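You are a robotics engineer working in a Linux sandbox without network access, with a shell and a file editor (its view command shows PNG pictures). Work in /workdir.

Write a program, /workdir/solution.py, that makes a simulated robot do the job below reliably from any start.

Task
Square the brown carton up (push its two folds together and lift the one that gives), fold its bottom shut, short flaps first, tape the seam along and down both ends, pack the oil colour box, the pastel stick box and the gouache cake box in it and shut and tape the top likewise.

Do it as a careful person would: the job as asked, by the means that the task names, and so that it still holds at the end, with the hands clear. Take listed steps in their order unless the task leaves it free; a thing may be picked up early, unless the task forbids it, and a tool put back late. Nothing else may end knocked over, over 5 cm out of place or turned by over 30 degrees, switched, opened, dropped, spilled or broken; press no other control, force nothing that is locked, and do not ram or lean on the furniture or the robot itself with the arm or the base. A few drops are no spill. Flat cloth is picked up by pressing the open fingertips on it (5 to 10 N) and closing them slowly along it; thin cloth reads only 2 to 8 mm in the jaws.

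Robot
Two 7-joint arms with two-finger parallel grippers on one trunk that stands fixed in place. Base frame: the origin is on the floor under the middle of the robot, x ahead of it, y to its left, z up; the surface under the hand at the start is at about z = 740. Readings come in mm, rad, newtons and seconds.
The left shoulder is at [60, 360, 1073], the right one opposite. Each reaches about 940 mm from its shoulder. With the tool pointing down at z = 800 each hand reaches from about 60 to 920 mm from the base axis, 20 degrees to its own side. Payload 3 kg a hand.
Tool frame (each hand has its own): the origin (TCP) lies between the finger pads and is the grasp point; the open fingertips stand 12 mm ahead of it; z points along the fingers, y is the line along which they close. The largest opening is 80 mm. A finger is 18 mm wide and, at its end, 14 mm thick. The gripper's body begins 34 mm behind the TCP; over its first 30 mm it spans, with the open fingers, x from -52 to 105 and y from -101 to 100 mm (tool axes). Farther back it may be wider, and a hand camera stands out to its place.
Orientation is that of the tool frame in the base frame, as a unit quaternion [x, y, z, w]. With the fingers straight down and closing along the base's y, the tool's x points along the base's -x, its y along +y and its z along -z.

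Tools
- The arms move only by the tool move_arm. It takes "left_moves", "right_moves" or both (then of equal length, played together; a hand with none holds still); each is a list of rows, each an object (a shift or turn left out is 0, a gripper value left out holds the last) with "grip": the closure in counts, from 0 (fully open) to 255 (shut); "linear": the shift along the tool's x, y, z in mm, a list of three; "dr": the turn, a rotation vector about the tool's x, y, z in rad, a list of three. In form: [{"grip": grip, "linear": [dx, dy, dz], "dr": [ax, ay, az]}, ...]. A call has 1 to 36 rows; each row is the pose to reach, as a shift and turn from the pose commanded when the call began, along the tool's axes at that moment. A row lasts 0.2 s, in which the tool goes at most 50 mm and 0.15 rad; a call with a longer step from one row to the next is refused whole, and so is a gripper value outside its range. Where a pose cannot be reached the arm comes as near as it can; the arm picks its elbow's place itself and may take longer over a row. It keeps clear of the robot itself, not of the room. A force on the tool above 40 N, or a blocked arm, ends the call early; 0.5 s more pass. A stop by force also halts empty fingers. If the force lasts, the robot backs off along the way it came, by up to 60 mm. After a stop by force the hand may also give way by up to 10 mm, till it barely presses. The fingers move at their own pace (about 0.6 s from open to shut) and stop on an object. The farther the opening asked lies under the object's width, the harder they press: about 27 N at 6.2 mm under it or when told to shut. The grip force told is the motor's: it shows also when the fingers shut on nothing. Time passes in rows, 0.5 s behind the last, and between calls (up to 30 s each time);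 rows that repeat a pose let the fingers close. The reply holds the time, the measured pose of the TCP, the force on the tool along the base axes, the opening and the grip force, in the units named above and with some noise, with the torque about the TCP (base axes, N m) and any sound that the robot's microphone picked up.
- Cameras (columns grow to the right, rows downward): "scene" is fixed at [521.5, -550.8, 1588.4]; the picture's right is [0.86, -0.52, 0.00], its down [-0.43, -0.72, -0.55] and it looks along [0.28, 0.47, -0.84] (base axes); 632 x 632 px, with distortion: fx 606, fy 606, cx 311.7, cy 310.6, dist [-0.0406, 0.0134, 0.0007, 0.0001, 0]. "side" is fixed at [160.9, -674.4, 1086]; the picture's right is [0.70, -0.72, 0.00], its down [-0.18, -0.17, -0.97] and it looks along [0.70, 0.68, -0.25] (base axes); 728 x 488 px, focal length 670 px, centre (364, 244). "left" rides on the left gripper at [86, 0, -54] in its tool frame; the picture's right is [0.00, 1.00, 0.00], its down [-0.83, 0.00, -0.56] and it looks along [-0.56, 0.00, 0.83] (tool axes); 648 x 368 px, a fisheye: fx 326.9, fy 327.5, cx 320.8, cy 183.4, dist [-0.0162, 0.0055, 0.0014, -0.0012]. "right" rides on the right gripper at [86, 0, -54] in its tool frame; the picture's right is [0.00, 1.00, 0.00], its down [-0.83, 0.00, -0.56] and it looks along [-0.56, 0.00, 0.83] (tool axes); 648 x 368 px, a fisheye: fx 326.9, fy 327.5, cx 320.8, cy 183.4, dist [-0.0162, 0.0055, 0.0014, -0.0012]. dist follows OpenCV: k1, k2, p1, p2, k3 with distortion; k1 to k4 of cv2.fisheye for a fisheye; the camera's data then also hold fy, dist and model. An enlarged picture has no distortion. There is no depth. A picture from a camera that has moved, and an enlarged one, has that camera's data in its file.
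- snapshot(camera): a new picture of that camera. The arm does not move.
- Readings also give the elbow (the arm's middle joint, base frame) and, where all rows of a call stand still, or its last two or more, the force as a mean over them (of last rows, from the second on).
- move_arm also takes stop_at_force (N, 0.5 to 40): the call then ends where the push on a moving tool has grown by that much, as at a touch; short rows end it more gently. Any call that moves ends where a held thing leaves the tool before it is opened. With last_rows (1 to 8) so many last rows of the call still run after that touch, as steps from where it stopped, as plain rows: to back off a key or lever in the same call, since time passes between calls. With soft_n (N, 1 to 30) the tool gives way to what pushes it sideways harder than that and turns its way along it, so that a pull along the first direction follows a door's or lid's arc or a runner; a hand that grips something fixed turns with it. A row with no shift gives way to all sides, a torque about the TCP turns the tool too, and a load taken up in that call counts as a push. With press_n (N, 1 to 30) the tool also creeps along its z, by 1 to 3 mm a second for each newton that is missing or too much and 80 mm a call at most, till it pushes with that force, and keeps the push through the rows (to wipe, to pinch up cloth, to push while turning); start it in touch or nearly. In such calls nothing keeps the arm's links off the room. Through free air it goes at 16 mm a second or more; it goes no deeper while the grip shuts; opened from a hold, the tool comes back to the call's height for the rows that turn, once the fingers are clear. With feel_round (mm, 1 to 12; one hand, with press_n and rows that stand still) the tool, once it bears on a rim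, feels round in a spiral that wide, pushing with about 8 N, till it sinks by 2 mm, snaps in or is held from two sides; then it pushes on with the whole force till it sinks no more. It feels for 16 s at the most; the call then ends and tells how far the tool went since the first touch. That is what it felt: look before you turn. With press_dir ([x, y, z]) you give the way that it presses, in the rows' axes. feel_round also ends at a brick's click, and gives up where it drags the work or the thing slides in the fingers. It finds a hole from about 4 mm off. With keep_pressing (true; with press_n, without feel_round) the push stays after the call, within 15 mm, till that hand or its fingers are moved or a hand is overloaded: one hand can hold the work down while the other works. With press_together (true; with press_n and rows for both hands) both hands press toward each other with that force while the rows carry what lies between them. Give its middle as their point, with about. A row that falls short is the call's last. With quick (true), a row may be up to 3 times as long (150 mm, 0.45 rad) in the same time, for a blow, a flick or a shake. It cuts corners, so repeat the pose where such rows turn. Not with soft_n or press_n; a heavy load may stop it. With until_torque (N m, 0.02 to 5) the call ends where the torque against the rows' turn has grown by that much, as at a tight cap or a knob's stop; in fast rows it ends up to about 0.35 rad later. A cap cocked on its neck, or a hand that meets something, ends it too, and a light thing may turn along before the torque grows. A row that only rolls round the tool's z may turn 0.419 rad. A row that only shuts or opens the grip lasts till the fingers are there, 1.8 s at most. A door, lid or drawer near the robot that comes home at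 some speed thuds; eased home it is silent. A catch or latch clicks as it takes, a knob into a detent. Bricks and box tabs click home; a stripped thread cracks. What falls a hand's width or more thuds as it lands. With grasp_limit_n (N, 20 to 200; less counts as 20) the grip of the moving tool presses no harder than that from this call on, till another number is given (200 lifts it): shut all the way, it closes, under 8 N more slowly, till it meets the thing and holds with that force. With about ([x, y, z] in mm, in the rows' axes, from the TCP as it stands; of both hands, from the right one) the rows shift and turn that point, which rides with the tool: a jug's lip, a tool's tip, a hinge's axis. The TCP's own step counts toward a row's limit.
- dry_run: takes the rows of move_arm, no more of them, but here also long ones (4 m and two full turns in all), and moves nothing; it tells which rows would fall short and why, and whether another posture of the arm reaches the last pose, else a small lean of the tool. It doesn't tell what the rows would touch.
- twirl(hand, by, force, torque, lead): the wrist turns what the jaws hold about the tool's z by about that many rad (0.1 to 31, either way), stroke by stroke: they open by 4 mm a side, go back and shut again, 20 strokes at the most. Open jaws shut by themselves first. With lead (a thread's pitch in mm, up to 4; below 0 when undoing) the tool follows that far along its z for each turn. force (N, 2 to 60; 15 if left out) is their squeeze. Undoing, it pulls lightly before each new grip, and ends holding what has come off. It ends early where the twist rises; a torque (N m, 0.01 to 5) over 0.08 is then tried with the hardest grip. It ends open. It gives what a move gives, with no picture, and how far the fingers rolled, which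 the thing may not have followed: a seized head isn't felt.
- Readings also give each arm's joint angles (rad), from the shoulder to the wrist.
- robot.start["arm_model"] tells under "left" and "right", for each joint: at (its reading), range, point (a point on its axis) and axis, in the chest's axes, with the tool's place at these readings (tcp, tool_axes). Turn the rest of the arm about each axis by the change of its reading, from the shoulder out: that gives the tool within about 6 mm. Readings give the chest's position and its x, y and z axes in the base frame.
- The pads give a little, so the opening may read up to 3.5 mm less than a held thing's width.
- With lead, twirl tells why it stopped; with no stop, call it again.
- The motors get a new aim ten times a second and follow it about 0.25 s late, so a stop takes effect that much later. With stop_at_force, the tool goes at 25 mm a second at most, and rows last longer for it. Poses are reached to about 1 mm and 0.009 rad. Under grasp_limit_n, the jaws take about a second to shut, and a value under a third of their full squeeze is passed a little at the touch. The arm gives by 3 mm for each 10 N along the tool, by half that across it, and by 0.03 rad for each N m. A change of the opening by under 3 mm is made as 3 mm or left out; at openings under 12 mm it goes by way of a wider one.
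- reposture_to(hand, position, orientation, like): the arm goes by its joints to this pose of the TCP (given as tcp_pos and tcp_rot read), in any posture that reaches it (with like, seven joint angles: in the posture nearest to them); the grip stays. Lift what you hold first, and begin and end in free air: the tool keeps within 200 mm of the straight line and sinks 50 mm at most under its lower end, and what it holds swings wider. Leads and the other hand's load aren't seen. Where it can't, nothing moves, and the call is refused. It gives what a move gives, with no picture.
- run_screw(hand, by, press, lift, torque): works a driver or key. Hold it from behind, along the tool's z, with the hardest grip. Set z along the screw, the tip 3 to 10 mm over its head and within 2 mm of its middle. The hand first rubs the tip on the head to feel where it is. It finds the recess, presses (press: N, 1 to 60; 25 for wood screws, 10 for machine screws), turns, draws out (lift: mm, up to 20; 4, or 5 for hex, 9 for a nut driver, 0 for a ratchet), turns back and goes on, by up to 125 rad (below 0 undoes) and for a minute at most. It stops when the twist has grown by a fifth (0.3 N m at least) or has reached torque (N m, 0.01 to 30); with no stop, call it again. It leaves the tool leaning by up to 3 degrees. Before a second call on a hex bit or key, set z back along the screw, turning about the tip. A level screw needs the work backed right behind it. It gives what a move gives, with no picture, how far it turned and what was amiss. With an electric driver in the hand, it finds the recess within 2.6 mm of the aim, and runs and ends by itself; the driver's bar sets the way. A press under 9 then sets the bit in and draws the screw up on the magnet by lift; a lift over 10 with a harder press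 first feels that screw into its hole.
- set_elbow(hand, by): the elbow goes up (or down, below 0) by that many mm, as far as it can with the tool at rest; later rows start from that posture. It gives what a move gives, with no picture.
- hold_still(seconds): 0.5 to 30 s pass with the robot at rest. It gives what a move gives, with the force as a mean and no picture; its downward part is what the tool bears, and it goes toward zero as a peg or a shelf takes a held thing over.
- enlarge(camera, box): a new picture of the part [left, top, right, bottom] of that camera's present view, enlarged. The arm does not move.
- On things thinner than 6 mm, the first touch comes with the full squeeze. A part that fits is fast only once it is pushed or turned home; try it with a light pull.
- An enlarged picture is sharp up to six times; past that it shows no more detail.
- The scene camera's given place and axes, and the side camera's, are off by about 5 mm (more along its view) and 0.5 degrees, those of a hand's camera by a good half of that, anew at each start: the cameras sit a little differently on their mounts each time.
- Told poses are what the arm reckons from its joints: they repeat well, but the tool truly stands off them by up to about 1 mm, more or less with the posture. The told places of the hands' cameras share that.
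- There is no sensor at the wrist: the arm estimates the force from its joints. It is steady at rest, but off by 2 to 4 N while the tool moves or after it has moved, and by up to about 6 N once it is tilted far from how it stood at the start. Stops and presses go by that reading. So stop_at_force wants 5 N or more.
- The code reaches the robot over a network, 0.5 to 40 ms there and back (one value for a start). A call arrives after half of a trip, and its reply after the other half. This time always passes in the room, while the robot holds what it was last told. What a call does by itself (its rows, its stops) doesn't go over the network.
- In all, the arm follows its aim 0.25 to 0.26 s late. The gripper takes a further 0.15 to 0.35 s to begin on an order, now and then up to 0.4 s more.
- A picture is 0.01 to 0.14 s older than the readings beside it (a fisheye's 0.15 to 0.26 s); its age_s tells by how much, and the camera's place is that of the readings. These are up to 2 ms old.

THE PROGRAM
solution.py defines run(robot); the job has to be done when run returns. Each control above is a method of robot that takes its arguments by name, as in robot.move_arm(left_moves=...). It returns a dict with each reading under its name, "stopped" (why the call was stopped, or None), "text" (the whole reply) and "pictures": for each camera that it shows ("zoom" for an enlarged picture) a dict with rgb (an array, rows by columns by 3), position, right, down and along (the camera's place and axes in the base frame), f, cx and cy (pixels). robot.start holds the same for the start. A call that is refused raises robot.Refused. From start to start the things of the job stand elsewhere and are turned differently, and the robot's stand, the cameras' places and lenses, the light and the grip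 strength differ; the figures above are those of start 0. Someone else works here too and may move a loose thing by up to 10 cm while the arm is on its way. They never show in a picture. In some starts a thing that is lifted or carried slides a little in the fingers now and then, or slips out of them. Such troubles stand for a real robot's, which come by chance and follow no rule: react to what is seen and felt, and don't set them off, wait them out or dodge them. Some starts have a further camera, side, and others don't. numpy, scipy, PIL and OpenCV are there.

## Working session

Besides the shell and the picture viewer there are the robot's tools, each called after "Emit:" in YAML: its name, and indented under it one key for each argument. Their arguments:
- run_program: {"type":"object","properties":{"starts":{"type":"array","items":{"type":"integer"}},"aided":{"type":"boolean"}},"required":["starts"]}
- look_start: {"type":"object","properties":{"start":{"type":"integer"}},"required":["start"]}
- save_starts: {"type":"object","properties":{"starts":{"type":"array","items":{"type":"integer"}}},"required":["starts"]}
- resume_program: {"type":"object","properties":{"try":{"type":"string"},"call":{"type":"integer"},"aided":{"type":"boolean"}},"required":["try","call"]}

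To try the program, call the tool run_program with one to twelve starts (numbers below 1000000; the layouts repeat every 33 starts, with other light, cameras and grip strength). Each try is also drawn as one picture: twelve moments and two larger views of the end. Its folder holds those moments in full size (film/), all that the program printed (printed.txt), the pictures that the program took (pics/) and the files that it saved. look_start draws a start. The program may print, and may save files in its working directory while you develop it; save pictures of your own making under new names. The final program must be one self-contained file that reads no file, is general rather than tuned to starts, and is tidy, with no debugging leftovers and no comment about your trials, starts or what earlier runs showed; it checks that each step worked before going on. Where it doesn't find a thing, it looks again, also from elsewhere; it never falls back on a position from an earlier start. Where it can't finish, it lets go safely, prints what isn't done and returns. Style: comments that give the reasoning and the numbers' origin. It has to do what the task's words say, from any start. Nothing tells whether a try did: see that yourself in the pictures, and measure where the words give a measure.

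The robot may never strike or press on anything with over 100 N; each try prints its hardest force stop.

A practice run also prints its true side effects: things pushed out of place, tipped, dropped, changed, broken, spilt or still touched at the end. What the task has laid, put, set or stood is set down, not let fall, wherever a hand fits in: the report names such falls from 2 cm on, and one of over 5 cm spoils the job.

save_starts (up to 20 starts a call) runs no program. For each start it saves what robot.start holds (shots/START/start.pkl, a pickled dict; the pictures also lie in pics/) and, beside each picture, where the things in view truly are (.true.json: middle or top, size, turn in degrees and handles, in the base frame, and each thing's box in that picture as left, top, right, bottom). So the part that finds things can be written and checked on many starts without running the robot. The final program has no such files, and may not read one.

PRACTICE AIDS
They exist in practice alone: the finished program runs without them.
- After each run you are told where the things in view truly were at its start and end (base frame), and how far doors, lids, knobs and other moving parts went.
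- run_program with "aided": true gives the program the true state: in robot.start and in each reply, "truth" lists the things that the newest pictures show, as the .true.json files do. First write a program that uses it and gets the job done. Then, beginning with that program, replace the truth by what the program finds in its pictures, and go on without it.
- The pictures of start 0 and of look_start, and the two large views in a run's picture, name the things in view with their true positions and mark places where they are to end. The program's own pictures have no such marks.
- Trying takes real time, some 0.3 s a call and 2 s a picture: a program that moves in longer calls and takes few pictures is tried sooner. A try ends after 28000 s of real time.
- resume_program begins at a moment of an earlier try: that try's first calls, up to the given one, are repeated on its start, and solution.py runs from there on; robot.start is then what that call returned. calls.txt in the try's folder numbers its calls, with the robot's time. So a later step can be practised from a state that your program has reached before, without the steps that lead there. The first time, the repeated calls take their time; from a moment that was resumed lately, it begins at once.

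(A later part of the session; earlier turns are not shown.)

```bash
cd /workdir && cat src/b_sight.py
```

```text
# ---------------------------------------------------------------- pictures

# Colours are (log R/G, log G/B), which light and shade leave as they are; the values are measured in white light.
BENCH_COLOUR = vec(0.13, 0.21)
HUES = {'blue': vec(-0.75, -0.6), 'red': vec(1.1, 0.22), 'green': vec(-0.7, 0.4), 'orange': vec(0.54, 1.27),
        'rim': vec(0.7, 0.65)}
BOX_HUES = dict(zip(BOXES, ('blue', 'red', 'green')))


@dataclass
class Camera:
    """What has been learnt about a hand's camera."""
    mount: np.ndarray = field(default_factory=lambda: np.zeros(6))    # its true shift and turn, in its own axes
    cast: np.ndarray = field(default_factory=lambda: np.zeros(2))     # its colour cast


class View:
    """One picture of a hand's camera."""

    def __init__(self, picture, opening, camera):
        self.picture, self.camera = picture, camera
        self.position = np.array(picture['position'], float)
        self.axes = np.column_stack([picture[axis] for axis in ('right', 'down', 'along')])
        log = np.log(cv2.GaussianBlur(picture['rgb'].astype(np.float32), (0, 0), 0.8) + 4)
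        self.light, self.colour = log.mean(axis=2), -np.diff(log, axis=2)
        layers = np.dstack([self.light, self.colour])
        self.slopes = [cv2.Sobel(layers, -1, dx, 1 - dx, scale=1 / 8) for dx in (1, 0)]
        # The fingers stand in the picture's lowest quarter, 1.4 pixels to either side for each mm of the opening.
        v, u = np.indices(self.light.shape)
        u, v = u - picture['cx'], v - picture['cy']
        self.clear = (((v < 78) | (np.abs(u) < 1.4 * opening - 8)) & (np.hypot(u, v) < 330)).astype(np.float32)
        self.clear[:2] = self.clear[-2:] = self.clear[:, :2] = self.clear[:, -2:] = 0

    def project(self, points, mount=None):
        mount, lens = self.camera.mount if mount is None else mount, self.picture
        p = ((points - self.position) @ self.axes - mount[:3]) @ Rotation.from_rotvec(np.radians(mount[3:])).as_matrix()
        radius = np.hypot(p[..., 0], p[..., 1]) + 1e-9
        angle = np.arctan2(radius, p[..., 2])
        scale = angle * np.polyval([*lens['dist'][3::-1], 1], angle ** 2) / radius
        return p[..., :2] * scale[..., None] * (lens['f'], lens['fy']) + (lens['cx'], lens['cy'])

    @staticmethod
    def sample(image, pixels):
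        return cv2.remap(image, pixels.astype(np.float32), None, cv2.INTER_LINEAR)

    def likeness(self, kind):
        """From 0 to 1, how much each pixel looks like card, like a white label, or like one of the hues."""
        colour = self.colour - self.camera.cast
        red, yellow = colour[..., 0], colour[..., 1]
        if kind == 'card':            # the two add up to 0.34 on the bench, to 0.67 on card and to more in its shade
            score = np.minimum((red + yellow - 0.42) / 0.14, np.minimum(red - 0.1, yellow - 0.6 * red) / 0.08)
        elif kind == 'white':
            score = np.minimum(0.26 - np.abs(red) - np.abs(yellow), self.light - np.median(self.light) - 0.1) / 0.1
        else:
            hue = unit(HUES[kind])
            least = max(BENCH_COLOUR @ hue, 0) * 1.5      # the bench and the card are warm themselves
            score = (colour @ hue - 1.5 * np.abs(colour @ (-hue[1], hue[0])) - least) / 0.25
        return np.clip(score, 0, 1).astype(np.float32)


class Plan:
    """A map of a level plane, to which all views add what they see of it."""
    CELL = 3.0

    def __init__(self, views, centre, reach):
        x, y = np.meshgrid(*(c + np.arange(-r, r, self.CELL) for c, r in zip(centre, reach)), indexing='ij')
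        self.points = np.dstack([x, y, np.full_like(x, centre[2])])
        self.views = [(view, view.project(self.points)) for view in views]

    def layer(self, kind):
        seen = sum(view.sample(view.clear, pixels) for view, pixels in self.views)
        return sum(view.sample(view.likeness(kind) * view.clear, pixels) for view, pixels in self.views) / np.maximum(seen, 1)

    def match(self, pattern, size, period):
        """Slides and turns a pattern over the map: its best Place and score.

        pattern(x, y) lists (kind, weight, region); the score adds up each kind's mean over its region by the weights.
        """
        cells = np.arange(-int(size / self.CELL), int(size / self.CELL) + 1) * self.CELL
        x, y = np.meshgrid(cells, cells, indexing='ij')
        layers = {kind: self.layer(kind) for kind, _, _ in pattern(x, y)}
        best = (None, -np.inf)
        for yaw in np.arange(-period / 2, period / 2, 5.0):
            cos, sin = cos_sin(yaw)
            kernels = dict.fromkeys(layers, 0)
            for kind, weight, region in pattern(cos * x + sin * y, cos * y - sin * x):
                kernels[kind] += weight * region / region.sum()
            score = sum(cv2.filter2D(layers[kind], -1, kernels[kind], borderType=cv2.BORDER_CONSTANT) for kind in layers)
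            cell = np.unravel_index(np.argmax(score), score.shape)
            if score[cell] > best[1]:
                best = (Place(self.points[cell], yaw), score[cell])
        return best


def within(x, y, length, width):
    return (np.abs(x) < length / 2) & (np.abs(y) < width / 2)


# ---------------------------------------------------------------- shapes, and fitting them to pictures

@dataclass
class Shape:
    edges: np.ndarray                                                       # pairs of points
    faces: np.ndarray = field(default_factory=lambda: np.zeros((0, 4, 3)))  # parallelograms that hide what is behind

    def __add__(self, other):
        return Shape(np.concatenate([self.edges, other.edges]), np.concatenate([self.faces, other.faces]))

    def moved(self, origin, rotation):
        return Shape(origin + self.edges @ rotation.T, origin + self.faces @ rotation.T)

    def points(self, count):
        """That many points along each edge."""
        k = (np.arange(count)[:, None] + 0.5) / count
        return self.edges[:, None, 0] * (1 - k) + self.edges[:, None, 1] * k

    def hides(self, points, eye):
        corner, u, v = self.faces[:, 0], self.faces[:, 1] - self.faces[:, 0], self.faces[:, 3] - self.faces[:, 0]
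        to_face = np.linalg.inv(np.stack([u, v, np.cross(u, v) / np.linalg.norm(np.cross(u, v), axis=1)[:, None]], 2))
        start = np.einsum('fij,fj->fi', to_face, eye - corner)
        rays = np.einsum('fij,...j->...fi', to_face, points - eye)
        crosses = start[:, 2] * (start + rays)[..., 2] < -0.5 * np.abs(start[:, 2])      # and ends 0.5 mm behind it
        hit = start[:, :2] - rays[..., :2] * (start[:, 2] / np.where(crosses, rays[..., 2], 1))[..., None]
        return (crosses & (np.abs(hit - 0.5) < 0.5).all(axis=-1)).any(axis=-1)


def sides(polygons):
    polygons = np.asarray(polygons, float)
    return np.stack([polygons, np.roll(polygons, -1, axis=-2)], axis=-2).reshape(-1, 2, 3)


def rectangle(length, width):
    return vec((1, 1, 0), (-1, 1, 0), (-1, -1, 0), (1, -1, 0)) * vec(length, width, 0) / 2


def carton_shape(skew, upper, lower):
    """Both faces of the walls and flaps, in the axes of Standing; the flaps' angles are in its order."""
    along, across = vec(LENGTH / 2, 0, 0), rot('z', skew) @ vec(0, WIDTH / 2, 0)
    faces = []
    for middle, half, drop, top, bottom in zip((-along, along, -across, across), (across, across, along, along),
                                               (SHORT_DROP, SHORT_DROP, 0, 0), upper, lower):
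        out = unit(vec(half[1], -half[0], 0))
        out *= np.sign(out @ middle)
        middle, slotted = middle + out * CARD / 2, half - 3 * unit(half)
        panels = [(middle - drop * UP, (2 * drop - WALL) * UP, half)]
        for hinge, way, (cos, sin) in ((-drop, UP, cos_sin(top)), (drop - WALL, -UP, cos_sin(bottom))):
            panels.append((middle + hinge * UP, FLAP * (cos * way - sin * out), slotted))
        for hinge, reach, side in panels:
            corners = vec(hinge - side, hinge + side, hinge + side + reach, hinge - side + reach)
            normal = unit(np.cross(side, reach)) * CARD / 2
            faces += [corners + normal, corners - normal]
    return Shape(sides(faces), np.array(faces))


def standing_shape(values, rim):
    """The carton on end, from x, y, yaw, skew and the four upper flaps' angles."""
    lower = np.full(4, 90 if rim == RIM_UPRIGHT else 0)
    return carton_shape(values[3], values[4:8], lower).moved(vec(*values[:2], rim), rot('z', values[2]))


def sleeve_shape(values):
    """The carton on a long wall, from that wall's x, y and yaw and the angle to which it is open, 2 when flat."""
    cos, sin = cos_sin(values[3])
    shape = carton_shape(90 - values[3], np.zeros(4), np.zeros(4))
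    shape = shape.moved(vec(WALL / 2, -WIDTH / 2 * cos, CARD + WIDTH / 2 * sin), np.roll(np.eye(3), 1, axis=0))
    return shape.moved(vec(*values[:2], TABLE), rot('z', values[2]))


def block(length, width, height):
    """A cuboid whose top lies about the origin."""
    top = rectangle(length, width)
    walls = np.concatenate([sides(top), sides(top)[:, ::-1] - height * UP], axis=1)
    return Shape(np.concatenate([walls[:, :2], walls[:, 1:3], walls[:, 2:]]), np.concatenate([[top], walls]))


def box_shape(values, name, floor=TABLE):
    """A box and the label on it, which leaves a border of about 7."""
    length, width, height = BOXES[name]
    shape = block(length, width, height) + Shape(sides(rectangle(0.89 * length, 0.78 * width)))
    return shape.moved(vec(*values[:2], floor + height), rot('z', values[2]))


def gun_shape(values):
    """The outer and inner rim of the roll, and the handle."""
    shape = Shape(sides([disc(GUN_ROLL, radius, GUN_ROLL[2]) for radius in (54, 38.5)]))
    shape += block(126, 21, 36).moved(vec(-90, GUN_GRIP[1], 18), np.eye(3))
    return shape.moved(vec(*values[:2], GUN_LEVEL), rot('z', values[2]))


def disc(centre, radius, *levels):
    ring = np.column_stack([*cos_sin(np.arange(0, 360, 30)), np.zeros(12)]) * 1.023      # its chords' mean radius is 1
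    return np.vstack([centre * vec(1, 1, 0) + radius * ring + z * UP for z in levels])


GUN_PARTS = {'handle': block(126, 22, 36).moved(vec(-90, GUN_GRIP[1], 18), np.eye(3)).edges.reshape(-1, 3),
             'roller': disc(GUN_ROLLER, ROLLER_RADIUS, -25, 25), 'roll': disc(GUN_ROLL, 54, -25, 25),
             'upper hub': disc(GUN_ROLL, 38, 25), 'lower hub': disc(GUN_ROLL, 38, -25),
             'plate': vec((-45, -32, -29), (-45, 19, -29), (45, 19, -29), (150, -45, -29), (140, -62, -29))}
# How it can come to rest: on its plate, plate up, on roller and handle, and upside down on the roll and either end.
GUN_RESTS = [np.eye(3), rot('x', 180), rot('y', -6.7) @ rot('x', 90), rot('y', -21.7) @ rot('x', -90),
             rot('y', 49.8) @ rot('x', -90)]


def gun_on_bench(roll, turn):
    """The origin of the gun when it touches the bench, turned so and with the middle of its roll over that point."""
    origin = vec(*roll[:2], 0) - turn @ (GUN_ROLL * vec(1, 1, 0))
    return vec(*origin[:2], TABLE - (np.vstack(list(GUN_PARTS.values())) @ turn[2]).min())


PIECES = 5       # each edge is looked for in so many pieces


def edge_profiles(view, shape, reach):
    """For each piece of an edge that is in sight: which it is, its normal and its length in the picture, and how
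    plain an edge (0 to 1) the picture has there at each whole offset along that normal, out to `reach` pixels."""
    pixels = view.project(shape.points(PIECES * 4)).reshape(-1, 4, 2)
    run = pixels[:, 3] - pixels[:, 0]
    length = np.linalg.norm(run, axis=1) + 1e-9
    seen = (view.sample(view.clear, pixels).min(axis=1) > 0.99) & (length > 1)
    seen[seen] = ~shape.hides(shape.points(PIECES).reshape(-1, 3)[seen], view.position)
    pieces = np.flatnonzero(seen)
    if not len(pieces):
        return pieces, np.zeros((0, 2)), np.zeros(0), np.zeros((0, 2 * reach + 1))
    normals = run[seen, ::-1] * (-1, 1) / length[seen, None]
    probes = pixels[seen][:, None] + np.arange(-reach, reach + 1)[:, None, None] * normals[:, None, None]
    along_u, along_v = (view.sample(slope, probes.reshape(len(pieces), -1, 2)).reshape(len(pieces), -1, 4, 3).mean(axis=2)
                        for slope in view.slopes)
    slope = np.linalg.norm(along_u * normals[:, :1, None] + along_v * normals[:, 1:, None], axis=2)
    return pieces, normals, length[seen], slope ** 2 / (slope ** 2 + 0.04 ** 2)     # grain makes about 0.01 a pixel


def support(views, shape, reach=1):
    """How well, from 0 to 1, the pictures bear out the shape's edges."""
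    profiles = [edge_profiles(view, shape, reach)[2:] for view in views]
    return sum(length @ plain.max(axis=1) for length, plain in profiles) / (sum(length.sum() for length, _ in profiles) + 50)


def fit(views, make_shape, start, slack, reaches=(10, 7, 5, 3, 3, 2), cameras=()):
    """Moves a shape's edges onto the pictures' (Gauss-Newton, with a narrowing search for each piece's edge).

    slack is how far each value may be off at the start. The mounts of the given cameras are fitted along with them.
    """
    count = len(start)
    start = np.concatenate([start, *(camera.mount for camera in cameras)])
    slack = np.concatenate([slack, *([2.5, 2.5, 4, 0.3, 0.3, 0.3] for _ in cameras)])
    values, nudges = start.copy(), 0.05 * np.eye(len(start))
    mounts = {id(camera): slice(count + 6 * i, count + 6 * i + 6) for i, camera in enumerate(cameras)}
    for reach in reaches:
        shape = make_shape(values[:count])
        middles = [make_shape((values + nudge)[:count]).points(PIECES).reshape(-1, 3) if nudge[:count].any()
                   else shape.points(PIECES).reshape(-1, 3) for nudge in (0 * values, *nudges)]
        rows = []
        for view in views:
            pieces, normals, length, plain = edge_profiles(view, shape, reach + 1)
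            before, middle, after = plain[:, :-2], plain[:, 1:-1], plain[:, 2:]
            offsets = np.arange(-reach, reach + 1)
            peaks = middle * (middle > before) * (middle >= after) * np.exp(-(offsets / reach) ** 2)
            best = np.arange(len(pieces)), peaks.argmax(axis=1)
            offset = offsets[best[1]] + (after - before)[best] / (2 * (2 * middle - before - after)[best].clip(1e-6))
            mount = mounts.get(id(view.camera))
            pixels = [view.project(points[pieces], None if mount is None else (values + nudge)[mount])
                      for points, nudge in zip(middles, (0 * values, *nudges))]
            slopes = np.einsum('vpi,pi->pv', np.array(pixels[1:]) - pixels[0], normals) / 0.05
            rows.append((slopes, offset.clip(-reach, reach), peaks[best] * np.minimum(length / 20, 1)))
        slopes, offset, weight = (np.concatenate(part) for part in zip(*rows))
        step = 0 * values
        for width in (reach, reach / 2, reach / 3, reach / 3):
            weighted = slopes.T * weight / (1 + ((offset - slopes @ step) / width) ** 2) ** 2
            step = np.linalg.solve(weighted @ slopes + np.diag(slack ** -2.0),
                                   weighted @ offset + (start - values) / slack ** 2)
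        values = values + step
        for camera in cameras:
            camera.mount = values[mounts[id(camera)]]
    return values[:count]


def match_outline(views, make_shape, start, steps):
    """Moves a shape until it covers most of what looks like card, and least else. It works from far off."""
    maps = [cv2.resize((view.likeness('card') - 0.5) * view.clear, None, fx=0.5, fy=0.5, interpolation=cv2.INTER_AREA)
            for view in views]

    def misfit(values):
        borders = Shape(sides(make_shape(values).faces[::2])).points(4).reshape(-1, 16, 3)
        total = 0.0
        for view, card in zip(views, maps):
            covered = np.zeros(card.shape, np.uint8)
            for border in view.project(borders):
                cv2.fillPoly(covered, [np.int32(border * 8)], 1, shift=4)
            total -= card[covered > 0].sum()
        return total

    simplex = np.vstack([start, start + np.diag(steps)])
    return minimize(misfit, start, method='Nelder-Mead',
                    options={'initial_simplex': simplex, 'xatol': 1.0, 'fatol': 20.0, 'maxfev': 200}).x


def as_values(place):
    return vec(*place.origin[:2], place.yaw)


def as_place(values, height):
    return Place(vec(*values[:2], height), values[2])


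# ---------------------------------------------------------------- finding the things

def learn_cast(views):
    """The commonest colour on the bench's plane is the bench's."""
    plan = Plan(views, vec(720, -50, TABLE), (170, 600))
    colours = np.concatenate([view.sample(view.colour, pixels)[view.sample(view.clear, pixels) > 0.99]
                              for view, pixels in plan.views])
    colour = np.percentile(colours, 30, axis=0)
    for _ in range(5):
        colour = np.median(colours[np.abs(colours - colour).max(axis=1) < 0.06], axis=0)
    return colour - BENCH_COLOUR


def find_rims(views):
    """The x of the bench's front edge and the y of its left end, from its orange edge band."""
    plan = Plan(views, vec(650, 100, TABLE), (300, 600))
    rim, x, y = plan.layer('rim'), plan.points[:, 0, 0], plan.points[0, :, 1]
    front = x[np.argmax(rim[:, y < 200].mean(axis=1))]
    left = y[np.argmax(rim[x > front + 20].mean(axis=0) * (y > 150))]
    return front, left


def find_box(views, name, centre, reach, floor=TABLE):
    """A white label in a border of the box's colour."""
    (length, width, height), hue = BOXES[name], BOX_HUES[name]

    def pattern(x, y):
        label = within(x, y, length - 14, width - 14)
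        return [(hue, 1, within(x, y, length, width) & ~label), (hue, -0.7, label), ('white', 0.5, label)]

    place, score = Plan(views, vec(*centre[:2], floor + height), reach).match(pattern, 70, 180)
    if score < 0.4:
        return None
    values = fit(views, lambda v: box_shape(v, name, floor), as_values(place), vec(4, 4, 4), (5, 4, 3, 2))
    return as_place(values, floor + height)


def find_gun(views, centre, reach):
    """An orange roll on a red hub, with a red handle beside it."""
    def pattern(x, y):
        radius = np.hypot(x, y)
        return [('orange', 0.4, (radius > 40) & (radius < 54)), ('red', 0.3, radius < 37),
                ('red', 0.3, within(x + GUN_ROLL[0] + 90, y + GUN_ROLL[1] - GUN_GRIP[1], 120, 22))]

    roll, score = Plan(views, vec(*centre[:2], GUN_LEVEL + 20), reach).match(pattern, 190, 360)
    if score < 0.65:
        return None
    start = as_values(Place(roll.at(*-GUN_ROLL), roll.yaw))
    return as_place(fit(views, gun_shape, start, vec(6, 6, 5), (8, 6, 4, 3, 2)), GUN_LEVEL)


def spot_gun(views, centre, reach):
    """Roughly where the roll of a fallen gun is and which way the gun points, from the view that shows it best."""
    def pattern(x, y):
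        return [('orange', 0.4, np.hypot(x, y) < 60), ('red', 0.8, within(x + 130, y, 100, 30)),
                ('red', -0.4, within(x + 130, y, 100, 110))]

    return max((Plan([view], vec(*centre[:2], GUN_LEVEL + 10), reach).match(pattern, 190, 360) for view in views),
               key=lambda found: found[1])[0]


def find_fallen_gun(views, guess):
    """Paints the gun into the pictures in each way that it can rest, and keeps what covers most red and orange.

    The result is the Place of its roll, the way it rests, and the share of the painting that the pictures bear out.
    """
    maps = [(np.dstack([np.full_like(view.clear, 0.5), view.likeness('red'), view.likeness('orange')]) - 0.5)
            * view.clear[..., None] for view in views]

    def cover(values, rest):
        turn = rot('z', values[2]) @ rest
        origin = gun_on_bench(values, turn)
        total = area = 0.0
        for view, colours in zip(views, maps):
            layers = [('handle', 1), ('roller', 2), ('roll', 2)]
            layers += [('upper hub', 1)] if (view.position - origin) @ turn[:, 2] > 0 else [('lower hub', 1), ('plate', 0)]
            canvas = np.zeros(view.clear.shape, np.uint8)
            for part, colour in layers:
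                pixels = view.project(origin + GUN_PARTS[part] @ turn.T)
                cv2.fillConvexPoly(canvas, cv2.convexHull(np.int32(pixels * 16)), colour, shift=4)
            rows, columns = np.nonzero(canvas)
            total += colours[rows, columns, canvas[rows, columns]].sum()
            area += view.clear[rows, columns].sum()
        return total, area

    results = []
    for rest in GUN_RESTS:
        start = as_values(guess)
        best = minimize(lambda values: -cover(values, rest)[0], start, method='Nelder-Mead', options={
            'initial_simplex': np.vstack([start, start + np.diag([25, 25, 12])]), 'xatol': 0.7, 'fatol': 20.0, 'maxfev': 150})
        results.append((best.fun, best.x, rest))
    _, values, rest = min(results, key=lambda result: result[0])
    total, area = cover(values, rest)
    return as_place(values, TABLE), rest, 0.5 + total / (area + 500)


def find_flat(views):
    """The flat carton, as the values of sleeve_shape. The slots between its flaps tell which way round it lies."""
    def pattern(x, y):
        inside = within(x, y, *FLAT_SIZE)
        return [('card', 1, inside), ('card', -0.5, within(x, y, FLAT_SIZE[0] + 40, FLAT_SIZE[1] + 40) & ~inside)]

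    place, score = Plan(views, vec(720, -120, TABLE + 9), (380, 540)).match(pattern, 250, 180)
    if score < 0.55:
        return None
    ways = [Place(place.origin, place.yaw + turn) for turn in (0, 180)]
    fits = [fit(views, sleeve_shape, vec(*way.at(0, WIDTH / 2)[:2], wrap(way.yaw), 2), vec(8, 8, 4, 0.05)) for way in ways]
    return min(fits, key=lambda values: slot_brightness(views, values))


def slot_brightness(views, values):
    wall = as_place(values, TABLE + 11)
    slots = np.array([[wall.at(x, LENGTH / 2 - WIDTH + y) for y in np.arange(-6, 6.5)] for x in (-110, -90, -70, 70, 90, 110)])
    total = 0.0
    for view in views:
        pixels = view.project(slots)
        light = view.sample(view.light, pixels)[view.sample(view.clear, pixels).min(axis=1) > 0.99]
        total += (light.min(axis=1) - light.max(axis=1)).sum()
    return total


def find_sleeve(views, guess):
    """The opened carton on its long wall, as the values of sleeve_shape."""
    starts = [guess] + [match_outline(views, sleeve_shape, vec(*guess[:3], angle), vec(20, 20, 8, 10)) for angle in (5, 35, 70)]
    fits = [fit(views, sleeve_shape, start, vec(10, 10, 5, 6)) for start in starts]
    return max(fits, key=lambda values: support(views, sleeve_shape(values)))


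def find_shut(views, guess):
    """The carton on end with its upper flaps down, and its support; none if the dark inside shows between them."""
    def shape(values):
        return standing_shape(np.r_[values, 0, 90, 90, 90, 90], guess.origin[2])

    starts = as_values(guess), match_outline(views, shape, as_values(guess), vec(20, 20, 8))
    values = max((fit(views, shape, start, vec(10, 10, 5)) for start in starts), key=lambda v: support(views, shape(v)))
    carton = Standing(vec(*values[:2], guess.origin[2]), values[2], 0.0, np.full(4, 90.0))
    spots = np.array([[carton.at(x, y, CARD / 2) for x in (0, 10, 20)] for y in (-55, -45, -35, 35, 45, 55)])
    even = all(np.ptp(np.median(view.sample(view.light, view.project(spots)), axis=1)) < 0.4 for view in views)
    return carton, even * support(views, shape(values))


def find_standing(views, guess):
    """The carton on end, and its support."""
    rim, flaps = guess.origin[2], np.array(guess.flaps, float)
    if flaps.min() == 90:
        carton, score = find_shut(views, guess)
        if score:
            return carton, score
        flaps = vec(60, 60, 45, 45)       # as they spring back

    def shape(values):
        return standing_shape(values, rim)

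    def settle(start):
        values = fit(views, shape, np.r_[start, flaps], vec(10, 10, 5, 5, 2, 2, 2, 2), (10, 7, 5))
        for index in (6, 7, 4, 5):        # a flap may stand anywhere, so it is swung through its whole range
            tries = [np.where(np.arange(8) == index, angle, values) for angle in np.arange(-44, 90, 4.0)]
            values = max(tries, key=lambda v: support(views, shape(v), 2) - 3e-4 * abs(v[index] - flaps[index - 4]))
        values = fit(views, shape, values, vec(5, 5, 3, 3, 4, 4, 4, 4), (6, 4, 3, 2))
        return values, support(views, shape(values))

    start = np.r_[as_values(guess), guess.skew]
    rough = match_outline(views, lambda v: shape(np.r_[v, flaps]), start, vec(20, 20, 8, 8))
    values, score = max(map(settle, (start, rough)), key=lambda result: result[1])
    return Standing(vec(*values[:2], rim), values[2], values[3], values[4:]), score


def shows_tape(view, carton, stations):
    """For each (x, z) on the shut carton's middle line, whether it is redder than the card beside it.

    Tape adds 0.07 to log R/G where it glares and 0.25 where it does not.
    """
    across = rot('z', carton.skew)[:, 1]
    points = np.array([[carton.at(*(vec(x, 0, z) + y * across)) for y in (-12, -7, 7, 12, -52, -42, 42, 52)]
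                       for x, z in stations])
    pixels = view.project(points)
    red = view.sample(view.colour, pixels)[..., 0]
    return (red[:, :4].mean(axis=1) - np.median(red[:, 4:], axis=1) > 0.045) & (view.sample(view.clear, pixels).min(axis=1) > 0.99)


def calibrate(views, flat, gun, boxes):
    """Fits the cameras' mounts so that all views agree on the things, whose sizes are known."""
    def scene(values):
        shape = sleeve_shape(np.r_[values[:3], 2]) + gun_shape(values[3:6])
        for name, box in zip(boxes, values[6:].reshape(-1, 3)):
            shape += box_shape(box, name)
        return shape

    start = np.concatenate([flat[:3], *map(as_values, (gun, *boxes.values()))])
    cameras = list({id(view.camera): view.camera for view in views}.values())
    fit(views, scene, start, np.full(len(start), 5.0), (6, 5, 4, 3, 3, 2, 2), cameras)
```

```bash
cd /workdir && cat src/b_eyes.py; cat src/z_dev.py; cat src/y_run.py; cat dev/x2.py; cat dev/m; cat dev/lg; cat dev/fg.py
```

```text
class Eyes:
    """Takes the hands' cameras to where they see well, and finds things in their pictures."""
    BENCH = (vec(720, -50), (300, 720))       # middle and reach of all that the arms can get at

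    def __init__(self, robot, arms):
        self.robot, self.arms = robot, arms
        self.cameras = {hand: Camera() for hand in HANDS}

    def shoot(self, *hands):
        self.arms.rest()                      # a picture is up to 0.26 s old, and the arm lags by as much
        return [View(self.robot.snapshot(camera=hand)['pictures'][hand], self.arms.opening(hand), self.cameras[hand])
                for hand in hands]

    def overview(self, hands=HANDS, shift=0.0):
        """Three views of the bench for each hand, from above the tallest thing on it and turned three ways."""
        arms, views = self.arms, []
        arms.move({hand: [(arms.aim[hand][0] * vec(1, 1, 0) + 1120 * UP, None)] for hand in hands})
        for x, y, z, yaw in ((520, 170, 1100, 55), (470, 320, 1180, 0), (640, 170, 1080, -90)):
            arms.travel_together({hand: (vec(x + shift, -90 + OUTWARD[hand] * y, z + abs(shift)), OUTWARD[hand] * yaw, 0)
                                  for hand in hands}, opening=80)
            views += self.shoot(*hands)
        arms.park(*hands)
        return views

    def survey(self):
        """The bench's front edge and left end, the flat carton, the gun and the boxes."""
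        for shift in (0, 40, -40):
            views = self.overview(shift=shift)
            for camera in self.cameras.values():
                camera.cast = learn_cast([view for view in views if view.camera is camera])
            flat, gun = find_flat(views), find_gun(views, *self.BENCH)
            boxes = {name: find_box(views, name, *self.BENCH) for name in BOXES}
            if flat is not None and gun and all(boxes.values()):
                calibrate(views, flat, gun, boxes)
                return *find_rims(views), self.middle_of(flat), gun, boxes
        raise Trouble('not all things were found on the bench')

    def search(self, what, hand, find):
        """Looks from where the hand is, then from 120 higher, then all over the bench."""
        found = find(self.shoot(hand), False)
        if found is None:
            self.arms.shift(hand, vec(-40, 0, 120), opening=80)
            found = find(self.shoot(hand), False)
        for hands, shift in (([hand], 0), (HANDS, 40)):
            if found is None:
                found = find(self.overview(hands, shift), True)
        if found is None:
            raise Trouble(f'the {what} is not to be seen')
        return found

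    def box(self, name, guess, hand='left'):
        return self.search(name, hand, lambda views, anywhere: find_box(
            views, name, *(self.BENCH if anywhere else (guess.origin, (220, 220)))))

    def gun(self, guess):
        """The gun where it lies on its plate under the right hand; None if it does not."""
        return find_gun(self.shoot('right'), guess.origin, (320, 320))

    def fallen_gun(self, guess):
        """The Place of the gun's roll, and which of GUN_RESTS it is in, from two views above where it seems to be."""
        for shift in (0, 40, -40, 0, 40):
            views, way = [], (guess.origin - SHOULDER['right']) * vec(1, 1, 0)
            ray = Place(SHOULDER['right'], bearing(way))
            for side in (-1, 1):
                self.arms.travel('right', ray.at(np.clip(np.linalg.norm(way) - 130, 400, 740), 80 * side, 20),
                                 ray.yaw - 25 * side, opening=80)
                views += self.shoot('right')
            roll, rest, score = find_fallen_gun(views, spot_gun(views, guess.origin, (330, 330)))
            if score > 0.55 and roll.is_near(guess, 110, 360):
                return roll, rest
            guess = roll if score > 0.55 else spot_gun(self.overview(shift=shift), *self.BENCH)
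        raise Trouble('the tape gun is not to be seen')

    @staticmethod
    def middle_of(flat):
        return Place(as_place(flat, TABLE).at(0, -WIDTH / 2), flat[2])

    def flat(self, guess):
        self.arms.travel('right', guess.origin + vec(-130, 0, 340), 0, opening=80)
        return self.middle_of(self.search('flat carton', 'right', lambda views, _: find_flat(views)))

    def hover(self, place, height, hands=HANDS, shift=0.0):
        """From the two sides, and with the cameras outward, each hand sees the whole carton and not the other hand."""
        self.arms.travel_together({hand: (place.at(shift - 50, OUTWARD[hand] * 140) * vec(1, 1, 0) + height * UP,
                                          place.yaw - 90 * OUTWARD[hand], 0) for hand in hands}, opening=80)
        return self.shoot(*hands)

    def lying(self, guess):
        """The sleeve's lower wall, and the angle to which it is open."""
        views = self.hover(Place(guess.at(0, 30), guess.yaw), 1120)
        values = find_sleeve(views, np.r_[as_values(guess), 70])
        return as_place(values, TABLE), values[3]

    def standing(self, guess, hands=HANDS):
        for higher, shift in ((0, 0), (40, 20), (60, -30)):
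            views = self.hover(guess, guess.origin[2] + 255 + higher, hands, shift)
            carton, score = find_standing(views, guess)
            if score > 0.45 and np.linalg.norm(carton.origin - guess.origin) < 60:
                return carton
            if score > 0.45:
                guess = carton
        raise Trouble('the carton does not stand as it should')

    def taped(self, carton):
        """Whether tape lies 45 down the near end, all along the seam, and 45 down the far end."""
        seam = [(x, CARD / 2) for x in range(-100, 101, 20)]
        along, tails = np.zeros(len(seam), bool), []
        for end, x, yaw in ((-1, -140, 0), (1, 125, 180)):
            self.arms.travel('right', carton.at(x, 0, 110), carton.yaw + yaw, opening=80)
            view, = self.shoot('right')
            along |= shows_tape(view, carton, seam)
            tails.append(shows_tape(view, carton, [(end * (END + CARD / 2), -z) for z in (15, 30, 45)]).all())
        return tails[0], along.all(), tails[1]

    def packed(self, name, carton, floor):
        """Where the box lies in the carton, seen by the left hand as it comes up out of it; None if it is not there."""
        return find_box(self.shoot('left'), name, carton.origin, (160, 160), floor)


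# ================= dev only
import json, os, pickle, sys, traceback
np.set_printoptions(precision=1, suppress=True, linewidth=200)
def things(r):
    t = r.get('truth') or []
    return {x['name']: x for x in (t if isinstance(t, list) else t['things'])}
def brief(T):
    c = T.get('brown carton', {}); g = lambda n: T.get('brown carton ' + n, {}).get('now', np.nan)
    return (f"C{np.array(c.get('centre', [0]), int)} y{c.get('yaw')} t{c.get('tilt')} phi{g('right wall'):.0f} b " + ' '.join(f"{g(w + ' bottom flap'):.0f}" for w in ('right', 'left', 'back', 'front'))
            + ' t ' + ' '.join(f"{g(w + ' top flap'):.0f}" for w in ('right', 'left', 'back', 'front')))
_call0 = Arms._call
def _call(self, method, **a):
    _call0(self, method, **a)
    f = sys._getframe(1)
    while f.f_back and not isinstance(f.f_locals.get('self'), (Job, Eyes)): f = f.f_back
    hs = [h for h in HANDS if h + '_moves' in a or a.get('hand') == h] or HANDS
    extra = [l[:140] for l in self.last['text'].split('\n') if not l.startswith(('t:', 'left_', 'left j', 'right_', 'right j', 'chest', 'stops so'))]
    qs = lambda h: min(min(q - lo, hi - q) for q, lo, hi in zip(np.degrees(self.last[h + '_joint angles']), (-166, -101, -166, 4, -166, -35, -211), (166, 101, 166, 176, 166, 181, 121)))
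    with open('log.txt', 'a') as o:
        print(f"{self.last['t']:.1f} {f.f_code.co_name}:{f.f_lineno}", *[f"{h[0].upper()}{self.pose(h)[0]}F{self.force(h)}o{self.opening(h):.1f}g{self.last[h + "_grasp_force"]:.0f}m{qs(h):.0f}" for h in hs], brief(things(self.last)) if 'truth' in self.last else '', *extra, *[np.degrees(self.last[h + '_joint angles']).astype(int) for h in hs if qs(h) < 15], file=o)
Arms._call = _call
def keep(job, stage):
    st = {k: v for k, v in job.__dict__.items() if k not in ('arms', 'eyes') and not callable(v)}
    st = dict(stage=stage, t=job.arms.last['t'], job=plain(st), aim=dict(job.arms.aim), holding=dict(job.arms.holding), eyes={h: dict(c.__dict__) for h, c in job.eyes.cameras.items()},
              pos=[job.arms.pose(h)[0] for h in HANDS])
    with open('states.pkl' if 'mock' in os.getcwd() else '/workdir/tmp/states.pkl', 'ab') as o: o.write(pickle.dumps(st))
    note(f"== {stage} at t={st['t']:.1f}")
def plain(x):
    if isinstance(x, Place): return ('@', type(x).__name__, dict(x.__dict__))
    if isinstance(x, dict): return {k: plain(v) for k, v in x.items()}
    return x
def unplain(x):
    if isinstance(x, tuple) and len(x) == 3 and isinstance(x[0], str) and x[0] == '@': return globals()[x[1]](**x[2])
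    if isinstance(x, dict): return {k: unplain(v) for k, v in x.items()}
    return x
def restore(job):
    if job.arms.last['t'] < 1: return None
    best = None
    with open('/workdir/tmp/states.pkl', 'rb') as f:
        while True:
            try: st = pickle.load(f)
            except EOFError: break
            d = abs(st['t'] - job.arms.last['t']) * .3 + sum(np.linalg.norm(p - job.arms.pose(h)[0]) for p, h in zip(st['pos'], HANDS))
            if best is None or d <= best[0] + .05: best = (d, st)
    st = best[1]; print('restored', st['stage'], 'mismatch', round(best[0], 1))
    job.__dict__.update(unplain(st['job'])); job.__dict__.pop('gun_home', None); x = max(job.edge + 126, 628); job.spot = Place(vec(x, np.interp(x, (628, 676), (-20, -55)), 0), -6.0); job.arms.aim = st['aim']; job.arms.holding = st['holding']; job.eyes.cameras.update({h: Camera(**d) for h, d in st['eyes'].items()})
    return st['stage']
#EDGES=[550,450,450,450,500,450,550,450,500,550,500,500,450,500,550,450,500,500,450,550,450,500,500,500,550,500,550,450,500,450,550,500,450]
def note(*a):
    with open('log.txt', 'a') as o: print('  #', *a, file=o)

class Spy:
    """logs pictures and compares what Eyes find with the truth (if aided)"""
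    def __init__(self, robot, arms): self.r = robot; self.arms = arms; self.pics = []; self.T = {}; self.n = 0
    def __getattr__(self, k): return getattr(self.r, k)
    def snapshot(self, camera):
        r = self.r.snapshot(camera=camera); self.T.update(things(r)); self.pics.append({**r['pictures'][camera], 'hand': camera, 'opening': self.arms.opening(camera)}); return r
def true_standing(T):
    P = lambda n: vec(*T['brown carton' + n]['centre'])
    f, k = P(''), P(' back wall'); c = (f + k) / 2; es = (f - k) * np.sign((f - k)[1])
    yaw = wrap(T['brown carton']['yaw'], 0, 180); end = 'bottom' if c[2] > 830 else 'top'
    out = Standing(vec(c[0], c[1], 0), yaw, wrap(bearing(es) - 90 - yaw), np.full(4, np.nan))
    for w in ('right', 'left', 'back', 'front'):
        t = T.get(f'brown carton {w} {end} flap')
        if t: p = out.local(vec(*t['pivot'])); out.flaps[int(p[0] > 0) if w in ('right', 'left') else 2 + int(p[1] > 0)] = t['now']
    return out
def sv(c): return np.r_[c.origin[:2], c.yaw, c.skew, c.flaps]
def spied(kind):
    f0 = getattr(Eyes, kind)
    def f(self, *a):
        if not isinstance(self.robot, Spy): self.robot = Spy(self.robot, self.arms)
        s = self.robot; s.pics, s.T = [], {}; out = 'failed'
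        try:
            out = f0(self, *a); return out
        finally:
            s.n += 1; os.makedirs('obs', exist_ok=True); T = s.T
            g = next((x for x in a if isinstance(x, Place)), None)
            pickle.dump(dict(kind=kind, pics=s.pics, truth=T, guess=plain(g), args=[plain(x) for x in a], cams={h: dict(c.__dict__) for h, c in self.cameras.items()}), open(f'obs/{s.n:03d}_{kind}.pkl', 'wb'))
            tv = lambda n: vec(*T[n]['centre'][:2], T[n]['yaw']); val = out; err = ''
            try:
                if kind == 'survey': val = (out[:2], [c.mount for c in self.cameras.values()]); err = [as_values(out[2]) - as_values(self.middle_of(tv('brown carton') + (0, 0, 90)))] + [wrap(as_values(b) - tv(n), 0, 180) for n, b in out[4].items()]
                elif kind in ('box', 'packed'): val = (a[0][:3], as_values(out)); err = wrap(val[1] - tv(a[0]), 0, 180)
                elif kind == 'fallen_gun': val = (as_values(out[0]), 'ABCDE'[[np.allclose(r, out[1]) for r in GUN_RESTS].index(True)]); err = np.r_[gun_on_bench(out[0].origin, out[0].turn @ out[1])[:2], out[0].yaw] - tv('red tape gun')
                elif kind == 'gun': val = as_values(out); err = val - tv('red tape gun')
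                elif kind == 'flat': val = as_values(out); err = val - as_values(self.middle_of(tv('brown carton') + (0, 0, 90)))
                elif kind == 'lying': val = np.r_[as_values(out[0]), out[1]]; err = val[:3] - tv('brown carton') - (0, 0, 90)
                elif kind == 'standing': val = sv(out); err = val - sv(true_standing(T))
            except Exception: pass
            note(f'{s.n} {kind}[{len(s.pics)}]', val, 'ERR', err)
    setattr(Eyes, kind, f)
for _k in ('survey', 'box', 'gun', 'fallen_gun', 'flat', 'lying', 'standing', 'taped', 'packed'): spied(_k)

STOP = None
def staged(name):
    f0 = getattr(Job, name)
    def f(self, *a, **k):
        try: out = f0(self, *a, **k)
        except Stop: raise
        except Exception:
            if name in TOP: note(''.join(traceback.format_exc().splitlines(True)[-7:]))
            raise
        self.done = getattr(self, 'done', []) + [name]
        keep(self, name)
        if name == STOP: raise Stop
        return out
    setattr(Job, name, f)
class Stop(BaseException): pass
TOP = ('survey', 'clear_bench', 'erect', 'shut_and_tape', 'turn_over', 'pack')
for _n in TOP + ('square_up', 'crease_short_flap', 'centre', 'fold_long_flaps', 'hold_seam', 'tape', 'turn_round', 'slide_shut', 'tumble_gun', 'fetch_gun', 'spread_long_flaps', 'put_in', 'back_off'): staged(_n)
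_run, _init = run, Job.__init__
def run(robot):
    def init(self, robot):
        _init(self, robot); restore(self); todo = list(TOP[:5]) + ['pack', 'shut_and_tape']; skip = []
        for n in getattr(self, 'done', []):
            if n == todo[0]: skip.append(todo.pop(0))
        for n in set(skip):
            def once(n=n):
                if n in skip: return skip.remove(n)
                return getattr(Job, n)(self)
            self.__dict__[n] = once
        if skip and getattr(self, 'done')[-1] in ('tape', 'back_off', 'put_in', 'hold_seam') and self.carton: self.look()
    Job.__init__ = init
    with suppress(Stop): _run(robot)

# own drops: the fingers open on the way from the gun's place to the carton
DROP = dict(left=None)
_c1 = Arms._call
def _c2(self, method, **a):
    rows = a.get('right_moves')
    if DROP['left'] is not None and self.holding['right'] == 'gun' and rows:
        k = DROP['left']; DROP['left'] -= len(rows)
        if k < len(rows):
            DROP['left'] = None
            rows = [dict(r) for r in rows[:k + 3]]
            for r in rows[k:]: r['grip'] = counts(45)
            _c1(self, method, **{**a, 'right_moves': rows}); self.trim('right'); self.holding['right'] = None
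            self.rest(1.5); note('DROPPED at', self.pose('right')[0], 'pitch', np.degrees(np.arcsin(self.pose('right')[1][2, 0])))
            raise Slipped('own drop')
    _c1(self, method, **a)
Arms._call = _c2
_tape = Job.tape
def tape(self):
    seed = int(abs(self.gun.origin[0] * 7 + self.gun.origin[1] * 13) * 100) % 1000
    rng = np.random.default_rng(seed)
    for k in rng.permutation(DROPS):
        DROP['left'] = int(k + rng.integers(-2, 3)); note('drop planned at row', DROP['left'])
        try: _tape(self); print('no drop'); break
        except Slipped as e: note('slipped', e)
        for attempt in range(3):
            try:
                self.back_off(); self.look(); self.fetch_gun(); break
            except Trouble as e: print('recovery:', e); note(''.join(traceback.format_exc().splitlines(True)[-7:]))
        else: raise Stop
        print('recovered at', round(self.arms.last['t']))
        if not self.carton.is_near(self.spot, 15, 5): self.slide_shut(self.spot)
    raise Stop
Job.tape = tape
DROPS = [15, 25, 31, 38, 44]
#!/bin/bash
# m [stop stage] [experiment file] : aided build
cd /workdir/src; cat a_base.py b_sight.py b_eyes.py c_steps.py d_run.py z_dev.py y_run.py ${2:+../$2} | sed "s/^STOP = None/STOP = '${1:-}'/" > ../solution.py; python3 -m py_compile ../solution.py
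#!/bin/bash
# lg run[:start] [grep pattern] [tail n] [width]
cd /workdir; r=${1%%:*}; s=; [[ $1 == *:* ]] && s=start${1##*:}; d=$(ls -d runs/${r}_${s}* | tail -1); grep -E "${2:-.}" $d/log.txt | tail -${3:-30} | sed 's/  */ /g; s/\[ /[/g; s/ \]/]/g' | cut -c1-${4:-260}
exec(open('/workdir/src/a_base.py').read()); exec(open('/workdir/src/b_sight.py').read())
import pickle,glob,sys,time
from PIL import Image
np.set_printoptions(precision=1,suppress=True,linewidth=200)
def load(spec):
    p=spec.split(':'); o=pickle.load(open(glob.glob(f'/workdir/runs/{p[0]}*/obs/{int(p[1]):03d}_*')[0],'rb'))
    cams={h:Camera(**d) for h,d in o['cams'].items()}
    views=[View(q,q['opening'],cams[q['hand']]) for q in o['pics']]
    return [views[int(i)] for i in p[2].split(',')] if len(p)>2 else views, o
def overlay(view,origin,turn,k=3,size=216):
    c=view.project(origin); im=cv2.resize(view.picture['rgb'],None,fx=k,fy=k,interpolation=cv2.INTER_CUBIC)
    for name,pts in GUN_PARTS.items():
        h=cv2.convexHull(np.int32((view.project(origin+pts@turn.T)+.5)*k)); cv2.polylines(im,[h],True,(0,255,255) if name=='plate' else (0,255,0),1)
    r=int(210*327/np.linalg.norm(origin-view.position)*k); x,y=((c+.5)*k).astype(int)
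    return Image.fromarray(im).crop((x-r,y-r,x+r,y+r)).resize((size,size),Image.LANCZOS)
def sheet(ims,cols):
    s=ims[0].width; W=Image.new('RGB',(cols*s,s*((len(ims)+cols-1)//cols)))
    for i,m in enumerate(ims): W.paste(m,(i%cols*s,i//cols*s))
    W.save('/workdir/tmp/a.png')
```

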